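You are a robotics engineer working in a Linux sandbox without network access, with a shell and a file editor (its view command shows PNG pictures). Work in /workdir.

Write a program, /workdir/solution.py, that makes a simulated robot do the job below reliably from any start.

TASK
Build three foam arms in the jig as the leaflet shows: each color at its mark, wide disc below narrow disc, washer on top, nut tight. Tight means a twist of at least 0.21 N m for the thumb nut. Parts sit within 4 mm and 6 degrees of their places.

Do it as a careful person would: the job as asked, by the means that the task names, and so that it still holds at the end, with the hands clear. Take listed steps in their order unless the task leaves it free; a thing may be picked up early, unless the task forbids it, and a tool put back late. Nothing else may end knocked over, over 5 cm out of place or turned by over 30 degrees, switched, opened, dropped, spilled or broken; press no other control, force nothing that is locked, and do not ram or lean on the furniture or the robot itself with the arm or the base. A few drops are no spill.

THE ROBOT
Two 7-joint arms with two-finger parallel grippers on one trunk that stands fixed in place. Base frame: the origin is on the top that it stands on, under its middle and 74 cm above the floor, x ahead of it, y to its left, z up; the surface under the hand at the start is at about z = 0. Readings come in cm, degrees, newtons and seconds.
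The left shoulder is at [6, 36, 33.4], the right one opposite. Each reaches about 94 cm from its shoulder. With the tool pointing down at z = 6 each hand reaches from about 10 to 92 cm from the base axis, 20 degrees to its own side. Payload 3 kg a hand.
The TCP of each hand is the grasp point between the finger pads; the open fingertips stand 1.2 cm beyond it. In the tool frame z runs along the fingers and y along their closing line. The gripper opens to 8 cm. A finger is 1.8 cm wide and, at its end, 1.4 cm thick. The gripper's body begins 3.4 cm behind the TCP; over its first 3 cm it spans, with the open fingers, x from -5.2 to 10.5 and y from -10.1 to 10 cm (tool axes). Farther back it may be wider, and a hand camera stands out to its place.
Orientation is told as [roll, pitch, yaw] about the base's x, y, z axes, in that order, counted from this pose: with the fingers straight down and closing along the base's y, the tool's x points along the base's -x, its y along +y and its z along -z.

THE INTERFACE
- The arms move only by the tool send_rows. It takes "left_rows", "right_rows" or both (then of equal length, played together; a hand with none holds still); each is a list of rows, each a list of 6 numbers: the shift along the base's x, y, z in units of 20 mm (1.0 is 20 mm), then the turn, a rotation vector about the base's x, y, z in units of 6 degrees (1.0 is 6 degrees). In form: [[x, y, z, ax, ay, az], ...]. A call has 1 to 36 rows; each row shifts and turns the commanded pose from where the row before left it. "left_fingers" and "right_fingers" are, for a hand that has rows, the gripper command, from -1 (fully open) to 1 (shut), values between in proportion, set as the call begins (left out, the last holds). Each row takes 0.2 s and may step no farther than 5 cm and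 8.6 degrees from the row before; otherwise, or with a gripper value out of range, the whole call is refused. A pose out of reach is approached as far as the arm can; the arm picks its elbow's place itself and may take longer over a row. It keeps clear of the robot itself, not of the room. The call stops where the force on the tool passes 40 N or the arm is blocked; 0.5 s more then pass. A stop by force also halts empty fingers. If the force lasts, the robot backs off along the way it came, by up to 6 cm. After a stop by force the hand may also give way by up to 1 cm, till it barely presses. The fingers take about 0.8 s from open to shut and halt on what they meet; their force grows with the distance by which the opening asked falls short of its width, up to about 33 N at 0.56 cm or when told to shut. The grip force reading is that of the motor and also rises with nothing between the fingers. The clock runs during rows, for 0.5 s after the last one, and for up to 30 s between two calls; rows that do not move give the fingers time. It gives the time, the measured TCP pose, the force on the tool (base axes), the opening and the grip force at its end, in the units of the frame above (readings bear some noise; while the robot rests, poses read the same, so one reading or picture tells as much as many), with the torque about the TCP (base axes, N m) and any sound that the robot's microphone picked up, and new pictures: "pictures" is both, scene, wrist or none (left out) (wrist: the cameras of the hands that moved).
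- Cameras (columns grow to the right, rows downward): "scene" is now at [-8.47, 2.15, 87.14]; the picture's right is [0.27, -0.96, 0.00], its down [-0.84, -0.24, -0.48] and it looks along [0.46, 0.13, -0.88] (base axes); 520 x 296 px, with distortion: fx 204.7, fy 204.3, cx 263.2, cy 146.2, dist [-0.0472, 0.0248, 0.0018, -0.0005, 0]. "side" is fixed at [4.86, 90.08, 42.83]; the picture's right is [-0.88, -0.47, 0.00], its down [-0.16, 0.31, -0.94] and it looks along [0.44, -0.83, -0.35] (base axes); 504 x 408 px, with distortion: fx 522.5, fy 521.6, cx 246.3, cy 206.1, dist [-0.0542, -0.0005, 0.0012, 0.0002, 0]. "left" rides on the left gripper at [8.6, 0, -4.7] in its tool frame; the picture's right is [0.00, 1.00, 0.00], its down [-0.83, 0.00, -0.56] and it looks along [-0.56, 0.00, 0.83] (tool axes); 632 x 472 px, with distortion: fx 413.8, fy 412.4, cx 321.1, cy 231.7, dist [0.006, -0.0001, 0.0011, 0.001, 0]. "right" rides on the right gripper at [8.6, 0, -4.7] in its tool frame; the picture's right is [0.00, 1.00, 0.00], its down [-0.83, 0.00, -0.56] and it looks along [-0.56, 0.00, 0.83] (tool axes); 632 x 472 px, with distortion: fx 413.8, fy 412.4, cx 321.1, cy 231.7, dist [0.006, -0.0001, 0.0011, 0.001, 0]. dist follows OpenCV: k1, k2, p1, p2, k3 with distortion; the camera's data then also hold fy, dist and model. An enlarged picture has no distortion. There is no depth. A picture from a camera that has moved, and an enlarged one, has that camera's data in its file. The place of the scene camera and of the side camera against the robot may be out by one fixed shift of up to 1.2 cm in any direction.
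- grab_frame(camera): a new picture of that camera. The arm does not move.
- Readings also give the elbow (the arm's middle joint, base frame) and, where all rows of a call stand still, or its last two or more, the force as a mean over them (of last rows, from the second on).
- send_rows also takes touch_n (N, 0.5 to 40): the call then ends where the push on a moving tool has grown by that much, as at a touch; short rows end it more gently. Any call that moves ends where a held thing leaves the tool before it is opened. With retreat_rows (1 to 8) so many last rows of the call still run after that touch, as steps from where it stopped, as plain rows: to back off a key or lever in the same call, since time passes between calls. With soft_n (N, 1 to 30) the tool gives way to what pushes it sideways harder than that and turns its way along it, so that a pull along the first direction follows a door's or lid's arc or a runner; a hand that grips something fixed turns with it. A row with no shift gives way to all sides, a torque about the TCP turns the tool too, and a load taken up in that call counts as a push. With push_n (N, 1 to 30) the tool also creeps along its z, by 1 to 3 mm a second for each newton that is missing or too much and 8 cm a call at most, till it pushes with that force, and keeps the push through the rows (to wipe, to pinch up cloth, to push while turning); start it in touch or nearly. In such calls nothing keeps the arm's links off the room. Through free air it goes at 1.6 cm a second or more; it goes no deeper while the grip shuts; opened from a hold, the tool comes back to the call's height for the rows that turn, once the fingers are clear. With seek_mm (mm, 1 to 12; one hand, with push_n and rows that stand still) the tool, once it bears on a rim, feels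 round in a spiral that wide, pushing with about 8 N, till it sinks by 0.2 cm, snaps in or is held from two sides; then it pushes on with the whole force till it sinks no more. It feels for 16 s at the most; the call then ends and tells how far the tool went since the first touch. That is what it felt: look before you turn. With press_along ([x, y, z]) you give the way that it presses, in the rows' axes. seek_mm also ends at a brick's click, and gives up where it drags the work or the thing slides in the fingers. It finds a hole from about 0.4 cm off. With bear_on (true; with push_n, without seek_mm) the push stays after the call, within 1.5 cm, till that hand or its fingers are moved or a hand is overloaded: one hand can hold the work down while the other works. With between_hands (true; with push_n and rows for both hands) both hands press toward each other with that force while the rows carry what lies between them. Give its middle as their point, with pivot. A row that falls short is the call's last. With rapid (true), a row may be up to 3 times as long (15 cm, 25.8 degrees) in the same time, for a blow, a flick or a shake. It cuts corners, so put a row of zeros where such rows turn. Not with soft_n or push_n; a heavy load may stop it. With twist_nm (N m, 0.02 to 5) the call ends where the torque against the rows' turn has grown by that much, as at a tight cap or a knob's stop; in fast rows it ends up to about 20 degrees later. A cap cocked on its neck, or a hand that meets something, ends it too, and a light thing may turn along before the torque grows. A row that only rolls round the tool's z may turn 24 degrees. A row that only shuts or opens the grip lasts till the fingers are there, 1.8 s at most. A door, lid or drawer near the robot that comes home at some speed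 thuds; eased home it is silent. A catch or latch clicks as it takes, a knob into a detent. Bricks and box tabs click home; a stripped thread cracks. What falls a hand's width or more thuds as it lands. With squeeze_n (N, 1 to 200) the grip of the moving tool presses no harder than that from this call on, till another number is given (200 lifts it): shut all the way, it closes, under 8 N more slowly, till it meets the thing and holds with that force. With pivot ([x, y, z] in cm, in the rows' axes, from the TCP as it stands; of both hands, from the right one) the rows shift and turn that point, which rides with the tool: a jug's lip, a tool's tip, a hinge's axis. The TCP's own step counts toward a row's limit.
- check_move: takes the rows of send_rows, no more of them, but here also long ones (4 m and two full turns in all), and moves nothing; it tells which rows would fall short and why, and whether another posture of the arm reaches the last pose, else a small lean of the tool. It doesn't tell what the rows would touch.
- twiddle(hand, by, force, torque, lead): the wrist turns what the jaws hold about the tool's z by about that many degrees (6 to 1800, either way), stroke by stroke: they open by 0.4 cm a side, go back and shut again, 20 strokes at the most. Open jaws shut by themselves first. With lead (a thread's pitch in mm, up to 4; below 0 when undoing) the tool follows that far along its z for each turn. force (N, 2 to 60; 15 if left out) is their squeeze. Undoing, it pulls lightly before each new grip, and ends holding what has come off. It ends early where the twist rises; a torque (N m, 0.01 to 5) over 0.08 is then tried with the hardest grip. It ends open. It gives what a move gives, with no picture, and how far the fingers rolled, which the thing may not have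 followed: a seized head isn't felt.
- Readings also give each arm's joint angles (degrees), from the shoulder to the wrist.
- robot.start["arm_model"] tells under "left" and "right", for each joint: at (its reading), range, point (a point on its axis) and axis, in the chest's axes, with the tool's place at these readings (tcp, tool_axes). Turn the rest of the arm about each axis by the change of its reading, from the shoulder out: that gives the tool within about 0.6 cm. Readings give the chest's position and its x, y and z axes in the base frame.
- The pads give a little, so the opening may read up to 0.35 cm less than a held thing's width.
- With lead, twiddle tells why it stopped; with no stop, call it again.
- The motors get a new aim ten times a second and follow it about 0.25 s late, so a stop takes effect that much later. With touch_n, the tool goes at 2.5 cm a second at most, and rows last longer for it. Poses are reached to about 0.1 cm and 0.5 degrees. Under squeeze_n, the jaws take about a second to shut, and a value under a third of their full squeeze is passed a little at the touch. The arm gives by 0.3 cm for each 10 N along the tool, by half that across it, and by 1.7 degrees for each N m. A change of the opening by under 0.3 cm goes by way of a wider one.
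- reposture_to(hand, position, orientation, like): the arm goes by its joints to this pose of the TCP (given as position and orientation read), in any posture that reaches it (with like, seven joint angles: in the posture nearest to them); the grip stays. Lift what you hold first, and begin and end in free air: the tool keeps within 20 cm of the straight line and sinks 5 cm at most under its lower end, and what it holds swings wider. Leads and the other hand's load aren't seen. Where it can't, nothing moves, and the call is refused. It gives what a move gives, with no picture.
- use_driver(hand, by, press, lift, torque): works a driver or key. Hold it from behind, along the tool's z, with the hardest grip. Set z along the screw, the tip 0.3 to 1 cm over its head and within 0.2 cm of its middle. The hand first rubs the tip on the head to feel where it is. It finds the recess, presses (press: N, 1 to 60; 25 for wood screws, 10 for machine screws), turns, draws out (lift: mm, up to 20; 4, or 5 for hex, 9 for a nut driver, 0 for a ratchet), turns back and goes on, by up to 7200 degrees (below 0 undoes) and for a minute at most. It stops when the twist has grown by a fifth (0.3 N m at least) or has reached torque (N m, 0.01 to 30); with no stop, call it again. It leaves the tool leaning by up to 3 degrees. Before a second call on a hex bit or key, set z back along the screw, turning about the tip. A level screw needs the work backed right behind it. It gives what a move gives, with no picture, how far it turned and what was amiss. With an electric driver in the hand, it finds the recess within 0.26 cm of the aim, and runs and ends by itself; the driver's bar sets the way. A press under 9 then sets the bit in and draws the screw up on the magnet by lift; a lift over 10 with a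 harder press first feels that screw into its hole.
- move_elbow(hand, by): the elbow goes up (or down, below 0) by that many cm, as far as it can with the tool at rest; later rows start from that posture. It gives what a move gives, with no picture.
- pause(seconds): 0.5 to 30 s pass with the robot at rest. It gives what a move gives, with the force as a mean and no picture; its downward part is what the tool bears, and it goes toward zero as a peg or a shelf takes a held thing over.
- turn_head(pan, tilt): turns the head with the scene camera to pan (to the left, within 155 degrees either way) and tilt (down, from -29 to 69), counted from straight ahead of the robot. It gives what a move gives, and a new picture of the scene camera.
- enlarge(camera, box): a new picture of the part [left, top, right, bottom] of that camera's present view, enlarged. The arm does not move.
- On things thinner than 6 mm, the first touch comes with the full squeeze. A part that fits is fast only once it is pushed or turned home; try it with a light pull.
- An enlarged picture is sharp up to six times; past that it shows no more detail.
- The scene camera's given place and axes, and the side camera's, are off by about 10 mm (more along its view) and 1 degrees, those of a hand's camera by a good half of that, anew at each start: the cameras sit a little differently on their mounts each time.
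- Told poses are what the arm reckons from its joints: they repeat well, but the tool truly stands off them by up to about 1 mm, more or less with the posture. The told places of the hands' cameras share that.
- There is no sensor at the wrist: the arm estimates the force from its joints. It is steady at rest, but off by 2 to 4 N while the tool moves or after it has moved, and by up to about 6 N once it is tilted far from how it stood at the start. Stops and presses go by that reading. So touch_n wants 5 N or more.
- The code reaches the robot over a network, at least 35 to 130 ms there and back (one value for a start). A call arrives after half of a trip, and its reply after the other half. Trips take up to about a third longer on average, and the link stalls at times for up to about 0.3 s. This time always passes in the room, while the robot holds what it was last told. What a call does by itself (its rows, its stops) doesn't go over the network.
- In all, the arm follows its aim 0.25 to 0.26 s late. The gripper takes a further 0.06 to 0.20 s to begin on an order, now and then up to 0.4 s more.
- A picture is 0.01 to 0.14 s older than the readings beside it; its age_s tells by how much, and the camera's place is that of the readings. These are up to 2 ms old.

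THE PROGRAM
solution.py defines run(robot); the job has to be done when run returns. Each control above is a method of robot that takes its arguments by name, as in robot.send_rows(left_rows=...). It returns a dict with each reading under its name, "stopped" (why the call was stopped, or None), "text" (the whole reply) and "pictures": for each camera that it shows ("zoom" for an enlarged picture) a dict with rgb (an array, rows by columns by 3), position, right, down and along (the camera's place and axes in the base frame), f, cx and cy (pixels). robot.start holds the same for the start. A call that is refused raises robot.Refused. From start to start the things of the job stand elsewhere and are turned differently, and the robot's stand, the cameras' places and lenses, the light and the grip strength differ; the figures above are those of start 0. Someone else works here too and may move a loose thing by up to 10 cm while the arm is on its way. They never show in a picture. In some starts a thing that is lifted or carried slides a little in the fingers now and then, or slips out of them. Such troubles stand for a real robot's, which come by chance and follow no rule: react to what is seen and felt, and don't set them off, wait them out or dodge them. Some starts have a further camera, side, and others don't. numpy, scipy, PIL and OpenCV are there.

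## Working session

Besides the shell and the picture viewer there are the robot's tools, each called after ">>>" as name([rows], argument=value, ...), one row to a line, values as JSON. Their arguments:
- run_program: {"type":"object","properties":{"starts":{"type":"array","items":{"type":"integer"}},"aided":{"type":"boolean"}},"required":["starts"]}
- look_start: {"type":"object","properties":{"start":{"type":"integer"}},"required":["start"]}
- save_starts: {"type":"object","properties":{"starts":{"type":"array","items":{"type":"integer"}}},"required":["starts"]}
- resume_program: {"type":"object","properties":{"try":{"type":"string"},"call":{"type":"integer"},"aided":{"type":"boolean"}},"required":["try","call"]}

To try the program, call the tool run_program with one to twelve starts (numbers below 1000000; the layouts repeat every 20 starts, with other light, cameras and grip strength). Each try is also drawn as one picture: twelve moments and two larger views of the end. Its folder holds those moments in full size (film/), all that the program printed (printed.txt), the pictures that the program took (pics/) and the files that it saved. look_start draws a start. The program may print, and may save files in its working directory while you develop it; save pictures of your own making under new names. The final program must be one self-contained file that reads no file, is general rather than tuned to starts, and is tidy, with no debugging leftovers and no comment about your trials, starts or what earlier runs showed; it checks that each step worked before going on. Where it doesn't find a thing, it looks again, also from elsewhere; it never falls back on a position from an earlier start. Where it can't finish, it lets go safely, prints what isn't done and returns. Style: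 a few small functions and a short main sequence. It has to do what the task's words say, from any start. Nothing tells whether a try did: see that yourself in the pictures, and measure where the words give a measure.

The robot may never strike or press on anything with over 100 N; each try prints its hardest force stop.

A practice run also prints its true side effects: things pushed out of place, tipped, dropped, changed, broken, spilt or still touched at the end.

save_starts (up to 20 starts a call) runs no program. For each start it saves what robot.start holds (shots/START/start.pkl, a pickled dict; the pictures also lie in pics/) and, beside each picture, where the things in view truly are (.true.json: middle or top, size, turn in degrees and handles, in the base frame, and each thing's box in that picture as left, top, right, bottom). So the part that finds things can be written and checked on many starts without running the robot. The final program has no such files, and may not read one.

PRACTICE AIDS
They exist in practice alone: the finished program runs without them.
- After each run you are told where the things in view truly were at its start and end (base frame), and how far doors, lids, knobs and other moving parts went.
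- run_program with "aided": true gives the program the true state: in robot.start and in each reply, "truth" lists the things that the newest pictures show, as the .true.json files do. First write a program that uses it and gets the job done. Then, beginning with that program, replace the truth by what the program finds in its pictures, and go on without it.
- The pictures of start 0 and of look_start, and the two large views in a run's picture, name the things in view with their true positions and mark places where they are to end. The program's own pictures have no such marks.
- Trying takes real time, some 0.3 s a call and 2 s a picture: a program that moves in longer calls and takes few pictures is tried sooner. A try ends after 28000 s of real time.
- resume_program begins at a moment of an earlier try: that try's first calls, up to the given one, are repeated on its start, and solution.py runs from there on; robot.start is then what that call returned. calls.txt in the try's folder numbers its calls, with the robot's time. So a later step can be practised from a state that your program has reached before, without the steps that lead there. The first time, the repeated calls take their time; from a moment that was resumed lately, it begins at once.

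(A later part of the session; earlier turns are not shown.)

```bash
cd /workdir && ls && wc -l src/*
```

```text
dev
m.png
pics
runs
shots
solution.py
src
start0
view
   72 src/a_base.py
  158 src/b_vision.py
  380 src/c_things.py
  156 src/d_arm.py
  266 src/e_cell.py
  622 src/f_task.py
 1654 total
```

```bash
cd /workdir && cat src/f_task.py
```

```text
# ---------------------------------------------------------------- looking around

def look_from(cell, point, distance, slant, headings, arms):
    """Aims a hand camera at a point from the first heading that will do, and takes a picture."""
    routes = []
    for rank, heading in enumerate(headings):
        axes = pointing_down(cell.jig.yaw + heading, angle(cell.arm.sight, UP) - slant)
        routes.append(Route(0.7 * rank, axes, [point - axes @ (cell.arm.lens + distance * cell.arm.sight)]))
    route = choose(cell, routes, 8, arms)
    if route is None:
        raise Setback('no arm can look there')
    travel(cell, route.arm, route.joints)
    if cell.reading('grip_width') < 7.8:
        cell.grip(8)
    return cell.look()


def find_jig(cell, arm):
    for x, y in ((37, 5), (37, -12), (37, 22), (47, 5), (30, 5)):
        view = look_from(cell, np.array([x, y, PLATE_TOP]), 41, 6, (0, 20, -20), [arm])
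        jig = spot_jig(view)
        if jig:
            return view, jig
    raise Setback('the jig was not found')


def calibrate(cell, arm):
    """Finds how a hand camera sits on its mount and where the jig is, from several sides."""
    view, jig = find_jig(cell, arm)
    cell.jig, arm.mount, _ = fit_jig([view], jig, np.zeros(6), (0.2, 1), (1.2, 0.8, 0.5, 0.3, 0.15))
    arm.cast = view.cast = colour_cast(view, cell.jig)
    marks, views = read_marks(view, cell.jig), [view]
    for y, heading, slant in ((-8, 75, 34), (-8, 0, 20), (8, 0, 20), (8, -75, 34)):
        headings = heading + np.array([0, -15, 15, -30, 30, -45, 45])
        views.append(look_from(cell, cell.jig.point(-1, y, SOCKET_TOP), 22, slant, headings, [arm]))
    if len(marks) < len(COLOURS):
        raise Setback('the marks on the jig were not made out')
    arm.jig, arm.mount = fit_mount(views, cell.jig, cell.random)
    cell.jig, cell.marks = arm.jig, marks


def calibrate_outlook(cell):
    """Brings the view of the parked left hand into line with the right arm's reckoning of the jig."""
    right, left = cell.arms
    cell.outlook = View(cell.robot.grab_frame(camera='left')['pictures']['left'], left.mount, left.cast)
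    view = cell.look_across(right.jig.point(-1, 0, PLATE_TOP), 9)
    fits = [fit_jig([view], right.jig, left.mount + np.r_[0, 0, 0, tilt, 0], (0.15, 0.001), (0.5,) + NEAR_SEARCH)
            for tilt in itertools.product((-0.8, -0.4, 0, 0.4, 0.8), repeat=2)]
    _, mount, share = max(fits, key=lambda found: found[2])
    if share < 0.55:
        raise Setback('the jig was not made out from the side')
    cell.outlook.set_mount(mount)


def overview(cell, x, y, headings=(0, 15, -15, 30, -30), distance=41):
    return look_from(cell, cell.jig.point(x, y, PLATE_TOP), distance, 6, headings, cell.arms)


def covers(view, part, point):
    """Whether a part lies on the line of sight through a point."""
    way = unit(point - view.eye)
    return any(np.linalg.norm(np.cross(part.centre + part.axis * z - view.eye, way)) < radius + 0.6
               for radius, low, high in part.sections() for z in np.linspace(low, high, 6))


def take_stock(cell, view):
    """Adds the loose parts that a picture shows in full, in place of what was known there."""
    def is_free(points):
        on_jig, on_leaflet = ((points - frame.origin) @ frame.axes for frame in (cell.jig, cell.leaflet))
        return ~((on_leaflet[..., 0] > -0.5) & (abs(on_leaflet[..., 1]) < 21.5)
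                 | (abs(on_jig[..., 0]) < 2.2) & (abs(on_jig[..., 1]) < 11.5))

    def in_sight(part):
        return view.shows(view.project(part.surface())).mean() > 0.95

    settled = [cell.seated(colour, step) for colour in COLOURS for step in cell.stacks[colour]]
    settled += [part for part in cell.loose if not in_sight(part)]
    labels = [cell.jig.point(LABEL_X, y + shift, PLATE_TOP) for y in SOCKETS for shift in (-2, 0, 2)]
    for kind, point, way in sightings(view, is_free):
        on_label = 'disc' in kind and np.linalg.norm(labels - point, axis=1).min() < 1.2
        if on_label or any(covers(view, part, point) for part in settled):
            continue
        part = identify(cell.enlarge(view, point, 11 if kind == 'spindle' else 4.5), cell.jig, kind, point, way)
        if part and in_sight(part):
            settled.append(part)
            cell.loose = [old for old in cell.loose if np.linalg.norm(old.centre - part.centre) > 2] + [part]


def survey(cell):
    """Looks over the whole board: the leaflet, the loose parts and the spindles' rack."""
    views = []
    for y in (27, 0, -27):
        views.append(overview(cell, 0, y))
        cell.leaflet = fit_leaflet(views, cell.jig)
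        take_stock(cell, views[-1])
    cell.slots = [part for part in cell.loose if part.kind == 'spindle' and part.centre[2] > 3.1]


def find(cell, kind, count):
    """Seeks ever farther from the hand, until so many loose parts of a kind are known."""
    near, sweep = cell.pose()[0], [(0, y) for y in (-27, 0, 27)]
    wider = [(x, y) for x in (-10, 9) for y in (-42, -14, 14, 42)]
    outlooks = [(*spot, headings) for spots, headings in (
        (sweep, (0, 15, -15, 30, -30)), (wider, (0, 45, -45, 90, -90)), (sweep + wider, (70, -70, 120, -120, 180)))
        for spot in sorted(spots, key=lambda spot: np.linalg.norm(cell.jig.point(*spot, 0) - near))]
    while sum(part.kind == kind for part in cell.loose) < count:
        if not outlooks:
            raise Setback(f'a {kind} was not found')
        try:
            take_stock(cell, overview(cell, *outlooks.pop(0)))
        except Setback as setback:
            print(f'Looking elsewhere: {setback}.')


# ---------------------------------------------------------------- picking up

DETOUR = 40


def approach(cost, axes, place):
    """The route to a grasp: from above, and over the last stretch along the fingers."""
    near = place - 6 * axes[:, 2]
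    return Route(cost, axes, [np.r_[near[:2], HOVER], near, place])


def spindle_grasps(part):
    """Across the sleeve, with the camera over the thread."""
    level = np.array([part.axis, np.cross(-UP, part.axis), -UP]).T
    level[:, 1] = unit(level[:, 1])
    level[:, 2] = np.cross(level[:, 0], level[:, 1])
    for roll, lean, depth, back in itertools.product(range(-30, 31, 3), (10, 5), (0.4, 0.7), (0.7, 1.2, 2.5, 4)):
        axes = level @ turn(X * roll) @ turn(Y * -lean)
        cost = abs(roll) / 8 - lean / 10 + 2 * depth + back
        yield approach(cost, axes, part.centre - back * part.axis - depth * axes[:, 2])


def round_grasps(part):
    """Across the rim, as nearly along the part's axis as there is room for."""
    ideal = {'washer': 1.0, 'nut': 0.75}.get(part.kind, 0.7)
    upright = part.axis * np.copysign(1, part.axis[2])
    frame = turn(UP * np.degrees(np.arctan2(upright[1], upright[0]))) @ turn(Y * part.tilt)
    for yaw, lean in itertools.product(range(0, 360, 15), range(-80, 81, 10)):
        axes = frame @ pointing_down(yaw, lean)
        slant = angle(axes[:, 2], -UP)
        if slant > 55 or abs(axes[2, 1]) > 0.2:
            continue
        for depth, aside in itertools.product({ideal, ideal + 0.15, 1.15}, (0, -0.4, 0.4)):
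            cost = abs(lean) / 6 + slant / 25 + 6 * (depth - ideal) + 2 * abs(aside)
            cost += 10 * (part.kind == 'nut' and (lean != 0 or aside != 0 or depth > 1))
            yield approach(cost, axes, part.centre - axes @ [aside, 0, depth])


def refit(view, part):
    """A loose part measured anew from close by."""
    if part.kind == 'spindle':
        seen = fit_part(view, part, 0.3 * np.eye(3), part.axes.T[:2] * 2, NEAR_SEARCH)
    elif part.tilt < 1:
        seen = fit_part(view, part, LEVEL_SHIFTS / 2, [], (0.5,) + NEAR_SEARCH)
    else:
        seen = fit_part(view, part, 0.25 * np.eye(3), part.axes.T[:2] * 5, (0.5,) + NEAR_SEARCH)
    if seen.share < 0.55 or np.linalg.norm(seen.centre - part.centre) > 0.9 or not has_colour(view, seen):
        raise Setback(f'the {part.kind} is no longer where it was')
    return seen


def opening_for(kind):
    return min(width_of(kind) + 1.6, 8)


def in_fingers(part, place, axes):
    """A part in tool axes once the fingers have centred it; a round one's z faces the palm."""
    held = part.into(place, axes)
    held.centre[1] = 0
    return held.moved(0, held.axes[:, 0] * 180) if part.kind != 'spindle' and held.axis[2] > 0 else held


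def grasp_options(cell, arm, part, colour, step):
    """An arm's best grasps of a part; one that does not let it place the part costs a detour."""
    grasps = list((spindle_grasps if step == 'spindle' else round_grasps)(part))
    failed = [old.axes for old in cell.tried if np.linalg.norm(old.stops[2] - part.centre) < 2]
    for route in grasps:
        route.cost += cell.random.uniform(0, 0.5) + 6 * sum(abs(axes - route.axes).max() < 0.4 for axes in failed)
    while route := choose(cell, grasps, opening_for(part.kind), [arm], but=part):
        onward = plan_placing(cell, arm, in_fingers(part, route.stops[2], route.axes), colour, step)
        route.cost += (onward.cost if onward else DETOUR) + 10 * (1 - part.share)
        yield route
        if onward or step != 'spindle' or arm.name == 'left':
            return
        grasps = [other for other in grasps if angle(other.axes[:, 1], route.axes[:, 1]) > 5]


def plan_pick(cell, colour, step):
    """The best route to a part for a step, and the part; the spindles still to come count too."""
    options = []
    for part in (part for part in cell.loose if part.kind == step.format(colour)):
        routes = [route for arm in cell.arms for route in grasp_options(cell, arm, part, colour, step)]
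        if routes:
            options.append((min(routes, key=lambda route: route.cost), part))
    later = [other for other in cell.marks if other != colour and not cell.stacks[other]]
    for route, part in sorted(options, key=lambda option: option[0].cost) if later else ():
        then = copy.copy(cell)
        then.loose = [other for other in cell.loose if other is not part]
        then.stacks = {**cell.stacks, colour: [step]}
        following, _ = plan_pick(then, later[0], step)
        if following and following.cost < DETOUR / 2:
            break
        route.cost += DETOUR
    return min(options, key=lambda option: option[0].cost, default=(None, None))


def close_in(cell, part, route):
    """Brings the open fingers round a part, once two pictures agree on where it lies."""
    place, axes = route.stops[2], route.axes
    cell.go(route.stops[1], axes, opening=8)
    for picture in range(4):
        before, part = part, refit(cell.look(), part)
        change = swing(before.axis, part.axis)
        place, axes = part.centre + change @ (place - before.centre), change @ axes
        if picture and np.linalg.norm(part.centre - before.centre) < 0.25:
            cell.go(place, axes, step=1, touch_n=12)
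            return part
        cell.go(place - 4 * axes[:, 2], axes, opening=opening_for(part.kind))
    raise Setback(f'the {part.kind} does not lie still')


def pick(cell, colour, step):
    """Grasps a part for a step and lifts it."""
    kind = step.format(colour)
    find(cell, kind, sum(step.format(other) == kind and step not in cell.stacks[other] for other in COLOURS))
    route, part = plan_pick(cell, colour, step)
    if route is None:
        cell.loose = [part for part in cell.loose if part.kind != kind]
        raise Setback(f'there is no room to grasp a {kind}')
    cell.tried.append(route)
    travel(cell, route.arm, route.joints)
    cell.loose.remove(part)
    part = close_in(cell, part, route)
    cell.grip(0)
    if abs(cell.reading('grip_width') - width_of(kind) + 0.1) > 0.3:
        cell.grip(opening_for(kind))
        raise Setback(f'the fingers did not close on the {kind}')
    place, axes = cell.pose()
    cell.held, cell.begun = in_fingers(part, place, axes), (colour, step)
    cell.move(place + 2 * UP, axes, step=1.5)
    if angle(axes[:, 2], -UP) > 12:
        cell.move(place + 2 * UP - 6 * axes[:, 2], axes)
    rise(cell)
    measure_held(cell)


def measure_held(cell):
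    """Updates how the part lies in the fingers; it can slide and pivot between the pads."""
    view, (place, axes) = cell.look(), cell.pose()
    part, (x, y, z) = cell.held.out_of(place, axes), axes.T

    def fitted(guess, freedom):
        return fit_part(view, guess, [freedom * 0.15 * x, 0.1 * y, freedom * 0.15 * z],
                        [freedom * 2 * y, 0.5 * x, 0.5 * z], NEAR_SEARCH[2 - freedom:])

    best = fitted(part, 1)
    if best.share < 0.8 and part.kind != 'spindle':
        slides = itertools.product((0, -0.6, 0.6, -1.2, 1.2), (0, 0.5), range(-30, 31, 15))
        slid = best_of([fitted(part.moved(a * x + b * z, pivot * y), 2) for a, b, pivot in slides])
        best = slid if slid.share > max(best.share + 0.12, 0.7) else best
    if best.share > 0.55:
        cell.held = best.into(place, axes)


def sight_spindle(cell, view):
    """The held spindle by the hand's own camera; how far off it is, and its lean, by the other view."""
    measure_held(cell)
    place, axes = cell.pose()
    part, (_, y, z) = cell.held.out_of(place, axes), axes.T
    sight = axes @ unit(cell.held.centre - cell.arm.lens)
    shifts = [0.3 * sight, 0.08 * np.cross(sight, y), 0.1 * y]
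    return best_of([fit_part(view, part.moved(0, pivot * y), shifts, [4 * y, 0.5 * z], (0.5,) + NEAR_SEARCH)
                    for pivot in (0, -7, 7)])


def watch_spindle(cell):
    """Measures the spindle over the jig with both hands' cameras; its own cannot see the foot."""
    place, axes = cell.pose()
    view, (x, y, z) = cell.look_across(place + axes @ cell.held.centre, 8.5), axes.T
    part = sight_spindle(cell, view)
    if part.share < 0.72:
        slides = itertools.product(range(-2, 3), (-0.4, 0.4), range(-24, 25, 12))
        slid = best_of([fit_part(view, part.moved(a * x + b * z, pivot * y), [0.4 * x, 0.1 * y, 0.4 * z],
                                 [6 * y, 0.5 * z], WIDE_SEARCH) for a, b, pivot in slides])
        if slid.share > max(part.share + 0.1, 0.55):
            depth = 0.5 * unit(slid.centre - view.eye)
            cell.held = fit_part(cell.look(), slid, depth, [], WIDE_SEARCH).into(place, axes)
            part = sight_spindle(cell, view)
    rolled = best_of([fit_part(view, part.moved(0, roll * part.axis), [], [6 * part.axis], NEAR_SEARCH[2:])
                      for roll in range(-40, 41, 10)])
    if rolled.share > part.share + 0.015 and angle(rolled.axes[:, 0], part.axes[:, 0]) > 10:
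        part = rolled
    if part.share > 0.5:
        cell.held = part.into(place, axes)


# ---------------------------------------------------------------- putting in place

THREADED = 0.72  # how far a part must be over the tip before it is let go


def holding_at(held, centre, axes):
    """The tool pose that brings a held part to a pose."""
    tool = axes @ held.axes.T
    return centre - tool @ held.centre, tool


def ways_into_socket(held, seat):
    for yaw, height in itertools.product(range(0, 360, 90), (HOVER + 5, HOVER - 4)):
        place, axes = holding_at(held, seat.centre, turn(UP * yaw) @ seat.axes)
        yield Route(height < HOVER, axes, [np.r_[place[:2], height], place, place - 5 * axes[:, 2]])


def ways_onto_spindle(held, seat):
    """Down to where a part is let go: as near its seat as there is room for the hand."""
    lowest = TIP_TOP + 0.1 if seat.kind == 'nut' else seat.centre[2] + 0.15
    highest = TIP_TOP + ROUND[seat.kind][1] / 2 - THREADED + 0.2
    for yaw, height in itertools.product(range(0, 360, 15), np.arange(lowest, highest, 0.4)):
        place, axes = holding_at(held, np.r_[seat.centre[:2], height], turn(UP * yaw))
        yield Route(height - lowest, axes, [np.r_[place[:2], HOVER], place])


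def plan_placing(cell, arm, held, colour, step):
    """The route on which an arm can put a part in its place with a given grasp, or None."""
    seat, opening, askew = cell.seated(colour, step), opening_for(held.kind), angle(held.axis, -UP)
    if step == 'spindle':
        return choose(cell, ways_into_socket(held, seat), opening, [arm]) if arm.name == 'right' else None
    if step == 'nut' and (askew > 5 or abs(held.centre[0]) > 0.25 or held.centre[2] > 1.1):
        return None
    return choose(cell, ways_onto_spindle(held, seat), opening, [arm], colour, wound=step == 'nut')


def carry_over(cell, colour, step):
    """Takes the held part over its place, measuring it again there; gives the route on from there."""
    for _ in range(3):
        route, planned = plan_placing(cell, cell.arm, cell.held, colour, step), cell.held
        if route is None:
            break
        travel(cell, cell.arm, route.joints)
        (watch_spindle if step == 'spindle' else measure_held)(cell)
        change = cell.held.into(planned.centre, planned.axes)
        if np.linalg.norm(turn_of(change.axes)) < 3 and np.linalg.norm(change.centre) < 0.3:
            return planned.out_of(route.stops[1], route.axes)
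    lay_down(cell)
    raise Setback(f'the {planned.kind} lay badly in the fingers')


def let_go(cell):
    opening, cell.held = opening_for(cell.held.kind), None
    cell.grip(opening)


def ways_into_rack(cell):
    """To the free slots of the spindles' rack, the farthest from the robot preferred."""
    for slot, roll in itertools.product(cell.slots, range(0, 360, 90)):
        if all(np.linalg.norm(part.centre - slot.centre) > 3 for part in cell.loose):
            place, axes = holding_at(cell.held, slot.centre + 0.1 * UP, slot.axes @ turn(UP * roll))
            yield Route(-slot.centre[0] / 2, axes, [np.r_[place[:2], HOVER], place])


def ways_onto_board(cell):
    """To free spots of the board, with the held part as flat as the hand allows."""
    spots = np.array([cell.jig.point(x, y, 2) for x in range(-14, 15, 2) for y in range(-31, 32, 2)])
    room = gaps(cell.obstacles(cell.arm) + floors(cell.jig)[:1], spots[:, None], np.zeros(1))
    merit = room - 0.06 * np.linalg.norm(spots - cell.jig.point(4, 0, 2), axis=1)
    for spot, yaw, lean in itertools.product(np.argsort(-merit)[:24:3], range(0, 360, 30), (0, 15, 30)):
        axis = pointing_down(yaw) @ cell.held.axis
        flat = unit(axis * [1, 1, 0]) if cell.held.kind == 'spindle' else UP
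        axes = turn(unit(np.cross(axis, flat)) * max(angle(axis, flat) - lean, 0)) @ pointing_down(yaw)
        part = cell.held.out_of(np.zeros(3), axes)
        for spare in (0.15, 0.5, 1.0):
            place = np.r_[(spots[spot] - part.centre)[:2], BOARD_TOP + spare - part.bottom()]
            yield Route(lean / 8 + 2 * spare - merit[spot], axes, [np.r_[place[:2], HOVER], place])


def lay_down(cell):
    """Puts the held part down where it can be grasped better."""
    kind = cell.held.kind
    route = ((kind == 'spindle' and choose(cell, ways_into_rack(cell), opening_for(kind), [cell.arm]))
             or choose(cell, ways_onto_board(cell), opening_for(kind), [cell.arm]))
    if not route:
        raise Setback(f'there is no room to put the {kind} down')
    travel(cell, cell.arm, route.joints)
    cell.move(route.stops[1], route.axes, step=0.6, touch_n=9)
    let_go(cell)
    rise(cell)


def press(cell, force, rows=6, **options):
    cell.rows([STILL] * rows, push_n=force, press_along=[0, 0, -1], **options)


def held_height(cell):
    return cell.held.out_of(*cell.pose()).centre[2]


def line_up(cell, centre, axes):
    """Brings the held part to a pose exactly."""
    for _ in range(2):
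        cell.go(*holding_at(cell.held, centre, axes))


def push_home(cell, seat):
    """Presses the held spindle into its socket, and tells whether its foot is well inside."""
    mouth = seat.centre + UP * (SOCKET_TOP - PLATE_TOP)
    cell.go(*holding_at(cell.held, mouth + 1.5 * UP, seat.axes))
    watch_spindle(cell)
    line_up(cell, mouth + 0.3 * UP, seat.axes)
    sought = False
    for _ in range(6):
        before = held_height(cell)
        press(cell, 14, 10)
        if before - held_height(cell) < 0.1:
            if held_height(cell) < mouth[2] - 0.7 or sought:
                break
            press(cell, 12, 3, seek_mm=4)
            sought = True
        if held_height(cell) < seat.centre[2] + 0.12:
            break
    watch_spindle(cell)
    return held_height(cell) < mouth[2] - 1.6


def plug_in(cell, colour, step):
    """Stands the held spindle in its socket; where the square foot catches, it is turned a little."""
    for twist in (0, 5, -10, 15, -20, 10):
        if push_home(cell, carry_over(cell, colour, step)):
            let_go(cell)
            place, axes = cell.pose()
            cell.go(place - 5 * axes[:, 2], axes)
            return cell.grip(8)
        rise(cell)
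        cell.held = cell.held.moved(0, twist * cell.held.axis)
    raise Setback('the spindle did not go into its socket')


def sight_stack(cell, view, colour, step):
    """The part of a step as seen on its spindle: at its seat's height, a nut anywhere on the thread."""
    part = cell.seated(colour, step)
    if cell.held:
        view.hide(cell.held.out_of(*cell.pose()).surface())
    if step != 'nut':
        return fit_part(view, part, LEVEL_SHIFTS / 2, [], NEAR_SEARCH)
    part.centre[:2] = tip_of(cell, view, colour, 'narrow {} disc')[:2]
    return best_of([fit_part(view, part.moved(UP * lift, np.zeros(3)), np.diag([0.06, 0.06, 0.3]), [], NEAR_SEARCH)
                    for lift in (0, 0.5, 1.0)])


def tip_of(cell, view, colour, step):
    """Where a spindle's tip is, by the part of a step and the socket under it."""
    part, seat = sight_stack(cell, view, colour, step), cell.seated(colour, step)
    lean = (part.centre - seat.centre) * (part.share > 0.45)
    return np.r_[(seat.centre + lean * (1.3 if 'wide' in step or step == 'spindle' else 1))[:2], TIP_TOP]


def feel_for_tip(cell, centre, axes):
    """Lowers the held part onto the tip, then ever farther around it; tells whether it sank."""
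    way = unit(np.cross(UP, cell.pose()[1][:, 1]))
    around = [turn(UP * bearing) @ way * radius
              for radius in (0.18, 0.34) for bearing in (0, 180, 60, 240, 120, 300)]
    for offset in [0, *around, 0]:
        line_up(cell, centre + offset + 0.35 * UP, axes)
        place, hand = cell.pose()
        cell.move(place - UP * (held_height(cell) - centre[2] + THREADED), hand, step=0.15, touch_n=9)
        if held_height(cell) < centre[2] - THREADED / 2:
            return True
    return False


def slide_on(cell, colour, step):
    """Puts the held disc, washer or nut over the tip, lowers it and lets it go."""
    goal = carry_over(cell, colour, step)
    tip = tip_of(cell, cell.look(), colour, cell.stacks[colour][-1])
    sank = feel_for_tip(cell, tip + UP * ROUND[goal.kind][1] / 2, goal.axes)
    if not sank and step != 'nut':  # a nut is never lifted off: once on, it would draw the spindle out
        raise Setback(f'the {goal.kind} did not go onto the spindle')
    if held_height(cell) > goal.centre[2] + 0.2 and step != 'nut':
        place, axes = cell.pose()
        cell.move(place + UP * (goal.centre[2] - held_height(cell)), axes, step=0.4, touch_n=7)
    let_go(cell)
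    rise(cell)


def pictures_of(cell, point):
    """Pictures of a point over the jig: from where the hand is, then from other sides."""
    yield cell.look()
    rise(cell)
    for headings in ((0, 30, -30), (60, -60, 90, -90), (-60, -90, -120, 180, 150, 120)):
        yield look_from(cell, point, 22, 30, headings, [cell.arm])


def check_stack(cell, colour, step):
    """The part of a step as seen on its spindle, or None; notes what the stack holds."""
    seat = cell.seated(colour, step)
    if step not in cell.stacks[colour]:
        cell.stacks[colour].append(step)
    for view in pictures_of(cell, seat.centre):
        if view.shows(view.project(seat.surface())).mean() > 0.6:
            part = sight_stack(cell, view, colour, step)
            if part.share > 0.55 and np.linalg.norm((part.centre - seat.centre)[:2]) < 0.5:
                return part
    cell.stacks[colour].pop()
    return None


# ---------------------------------------------------------------- tightening

STROKE_ROWS, ROW_ROLL = 12, 23.9
NUT_DEPTH, LIGHT_GRIP, TIGHT = 0.85, 10, 0.33  # cm beyond the TCP, N, N m


def roll(cell, share, **options):
    """Rolls the hand by a share of a stroke; a positive one tightens."""
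    cell.rows([np.r_[0, 0, 0, cell.pose()[1][:, 2] * share * ROW_ROLL / 6]] * STROKE_ROWS, **options)


def take_nut(cell, centre, axes, squeeze):
    """Closes the upright hand on the nut on its spindle."""
    cell.go(centre + NUT_DEPTH * UP, swing(axes[:, 2], -UP) @ axes, opening=opening_for('nut'))
    cell.grip(0, squeeze)
    if abs(cell.reading('grip_width') - width_of('nut') + 0.1) > 0.3:
        cell.grip(opening_for('nut'))
        raise Setback('the fingers did not close on the nut on its spindle')


def run_down(cell, centre, axes):
    """Spins the nut down its thread with a light grip, which slips once the nut is seated."""
    heights = np.arange(centre[2], STEPS['nut'], -THREAD_LEAD * STROKE_ROWS * ROW_ROLL / 360)
    for stroke, height in enumerate(heights):
        take_nut(cell, np.r_[centre[:2], height], axes, LIGHT_GRIP)
        roll(cell, 1, **({} if stroke else {'push_n': 4}))
        cell.grip(opening_for('nut'))
        roll(cell, -1 if height > heights[-1] else -0.5)


def twist_home(cell, centre):
    for _ in range(8):
        take_nut(cell, np.r_[centre[:2], STEPS['nut']], cell.pose()[1], 200)
        cell.call('twiddle', hand=cell.arm.name, by=150, force=33, torque=TIGHT, lead=10 * THREAD_LEAD)
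        if 'rose to the torque' in cell.now['text']:
            return
    raise Setback('the nut did not come tight')


def tighten(cell, colour, nut):
    """Turns a nut that was seen on its spindle until it is tight, and checks that it is down."""
    route = plan_placing(cell, cell.arm, Part('nut', NUT_DEPTH * UP, TOOL_DOWN), colour, 'nut')
    if route is None:
        raise Setback('there is no room to turn the nut')
    travel(cell, cell.arm, route.joints)
    run_down(cell, nut.centre, route.axes)
    twist_home(cell, nut.centre)
    cell.grip(opening_for('nut'))
    rise(cell)
    nut = check_stack(cell, colour, 'nut')
    if nut is None or nut.centre[2] > STEPS['nut'] + 0.25:
        raise Setback('the nut is not down on its washer')


# ---------------------------------------------------------------- the job

PATIENCE = 500  # seconds for one step


def put_on(cell, colour, step):
    """Brings one part to its place, unless an earlier try has left it there, and checks it."""
    part = not cell.held and cell.begun == (colour, step) and check_stack(cell, colour, step)
    if not part:
        if not cell.held:
            pick(cell, colour, step)
        (plug_in if step == 'spindle' else slide_on)(cell, colour, step)
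        part = check_stack(cell, colour, step)
    if not part:
        raise Setback(f'the {step.format(colour)} was not seen in its place')
    if step == 'nut':
        tighten(cell, colour, part)
    rise(cell)


def insist(cell, action, *arguments, tries=10):
    """Does a step, and after a setback lifts the hand and tries again."""
    deadline = cell.now['clock'] + PATIENCE
    for left in range(tries, 0, -1):
        try:
            return action(cell, *arguments)
        except Setback as setback:
            print(f'At {cell.now["clock"]:.0f} s: {setback}.')
            if left == 1 or cell.now['clock'] > deadline:
                raise
        with contextlib.suppress(Setback):
            rise(cell)
            if cell.held is None:
                cell.grip(8)


def clear_hands(cell):
    """Puts down what is still held and parks the working arm."""
    if cell.held:
        lay_down(cell)
    rise(cell)
    travel(cell, cell.arm, cell.arm.parked)


def run(robot):
    cell, to_do = Cell(robot), [(colour, step) for step in STEPS for colour in COLOURS]
    try:
        for arm in reversed(cell.arms):
            insist(cell, calibrate, arm, tries=3)
        insist(cell, calibrate_outlook, tries=3)
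        insist(cell, survey, tries=3)
        for step, colour in itertools.product(STEPS, cell.marks):
            insist(cell, put_on, colour, step)
            to_do.remove((colour, step))
    except Setback:
        print('Not done:', ', '.join(f'{colour} {step.replace(" {}", "")}' for colour, step in to_do))
    with contextlib.suppress(Setback):
        insist(cell, clear_hands, tries=3)
```

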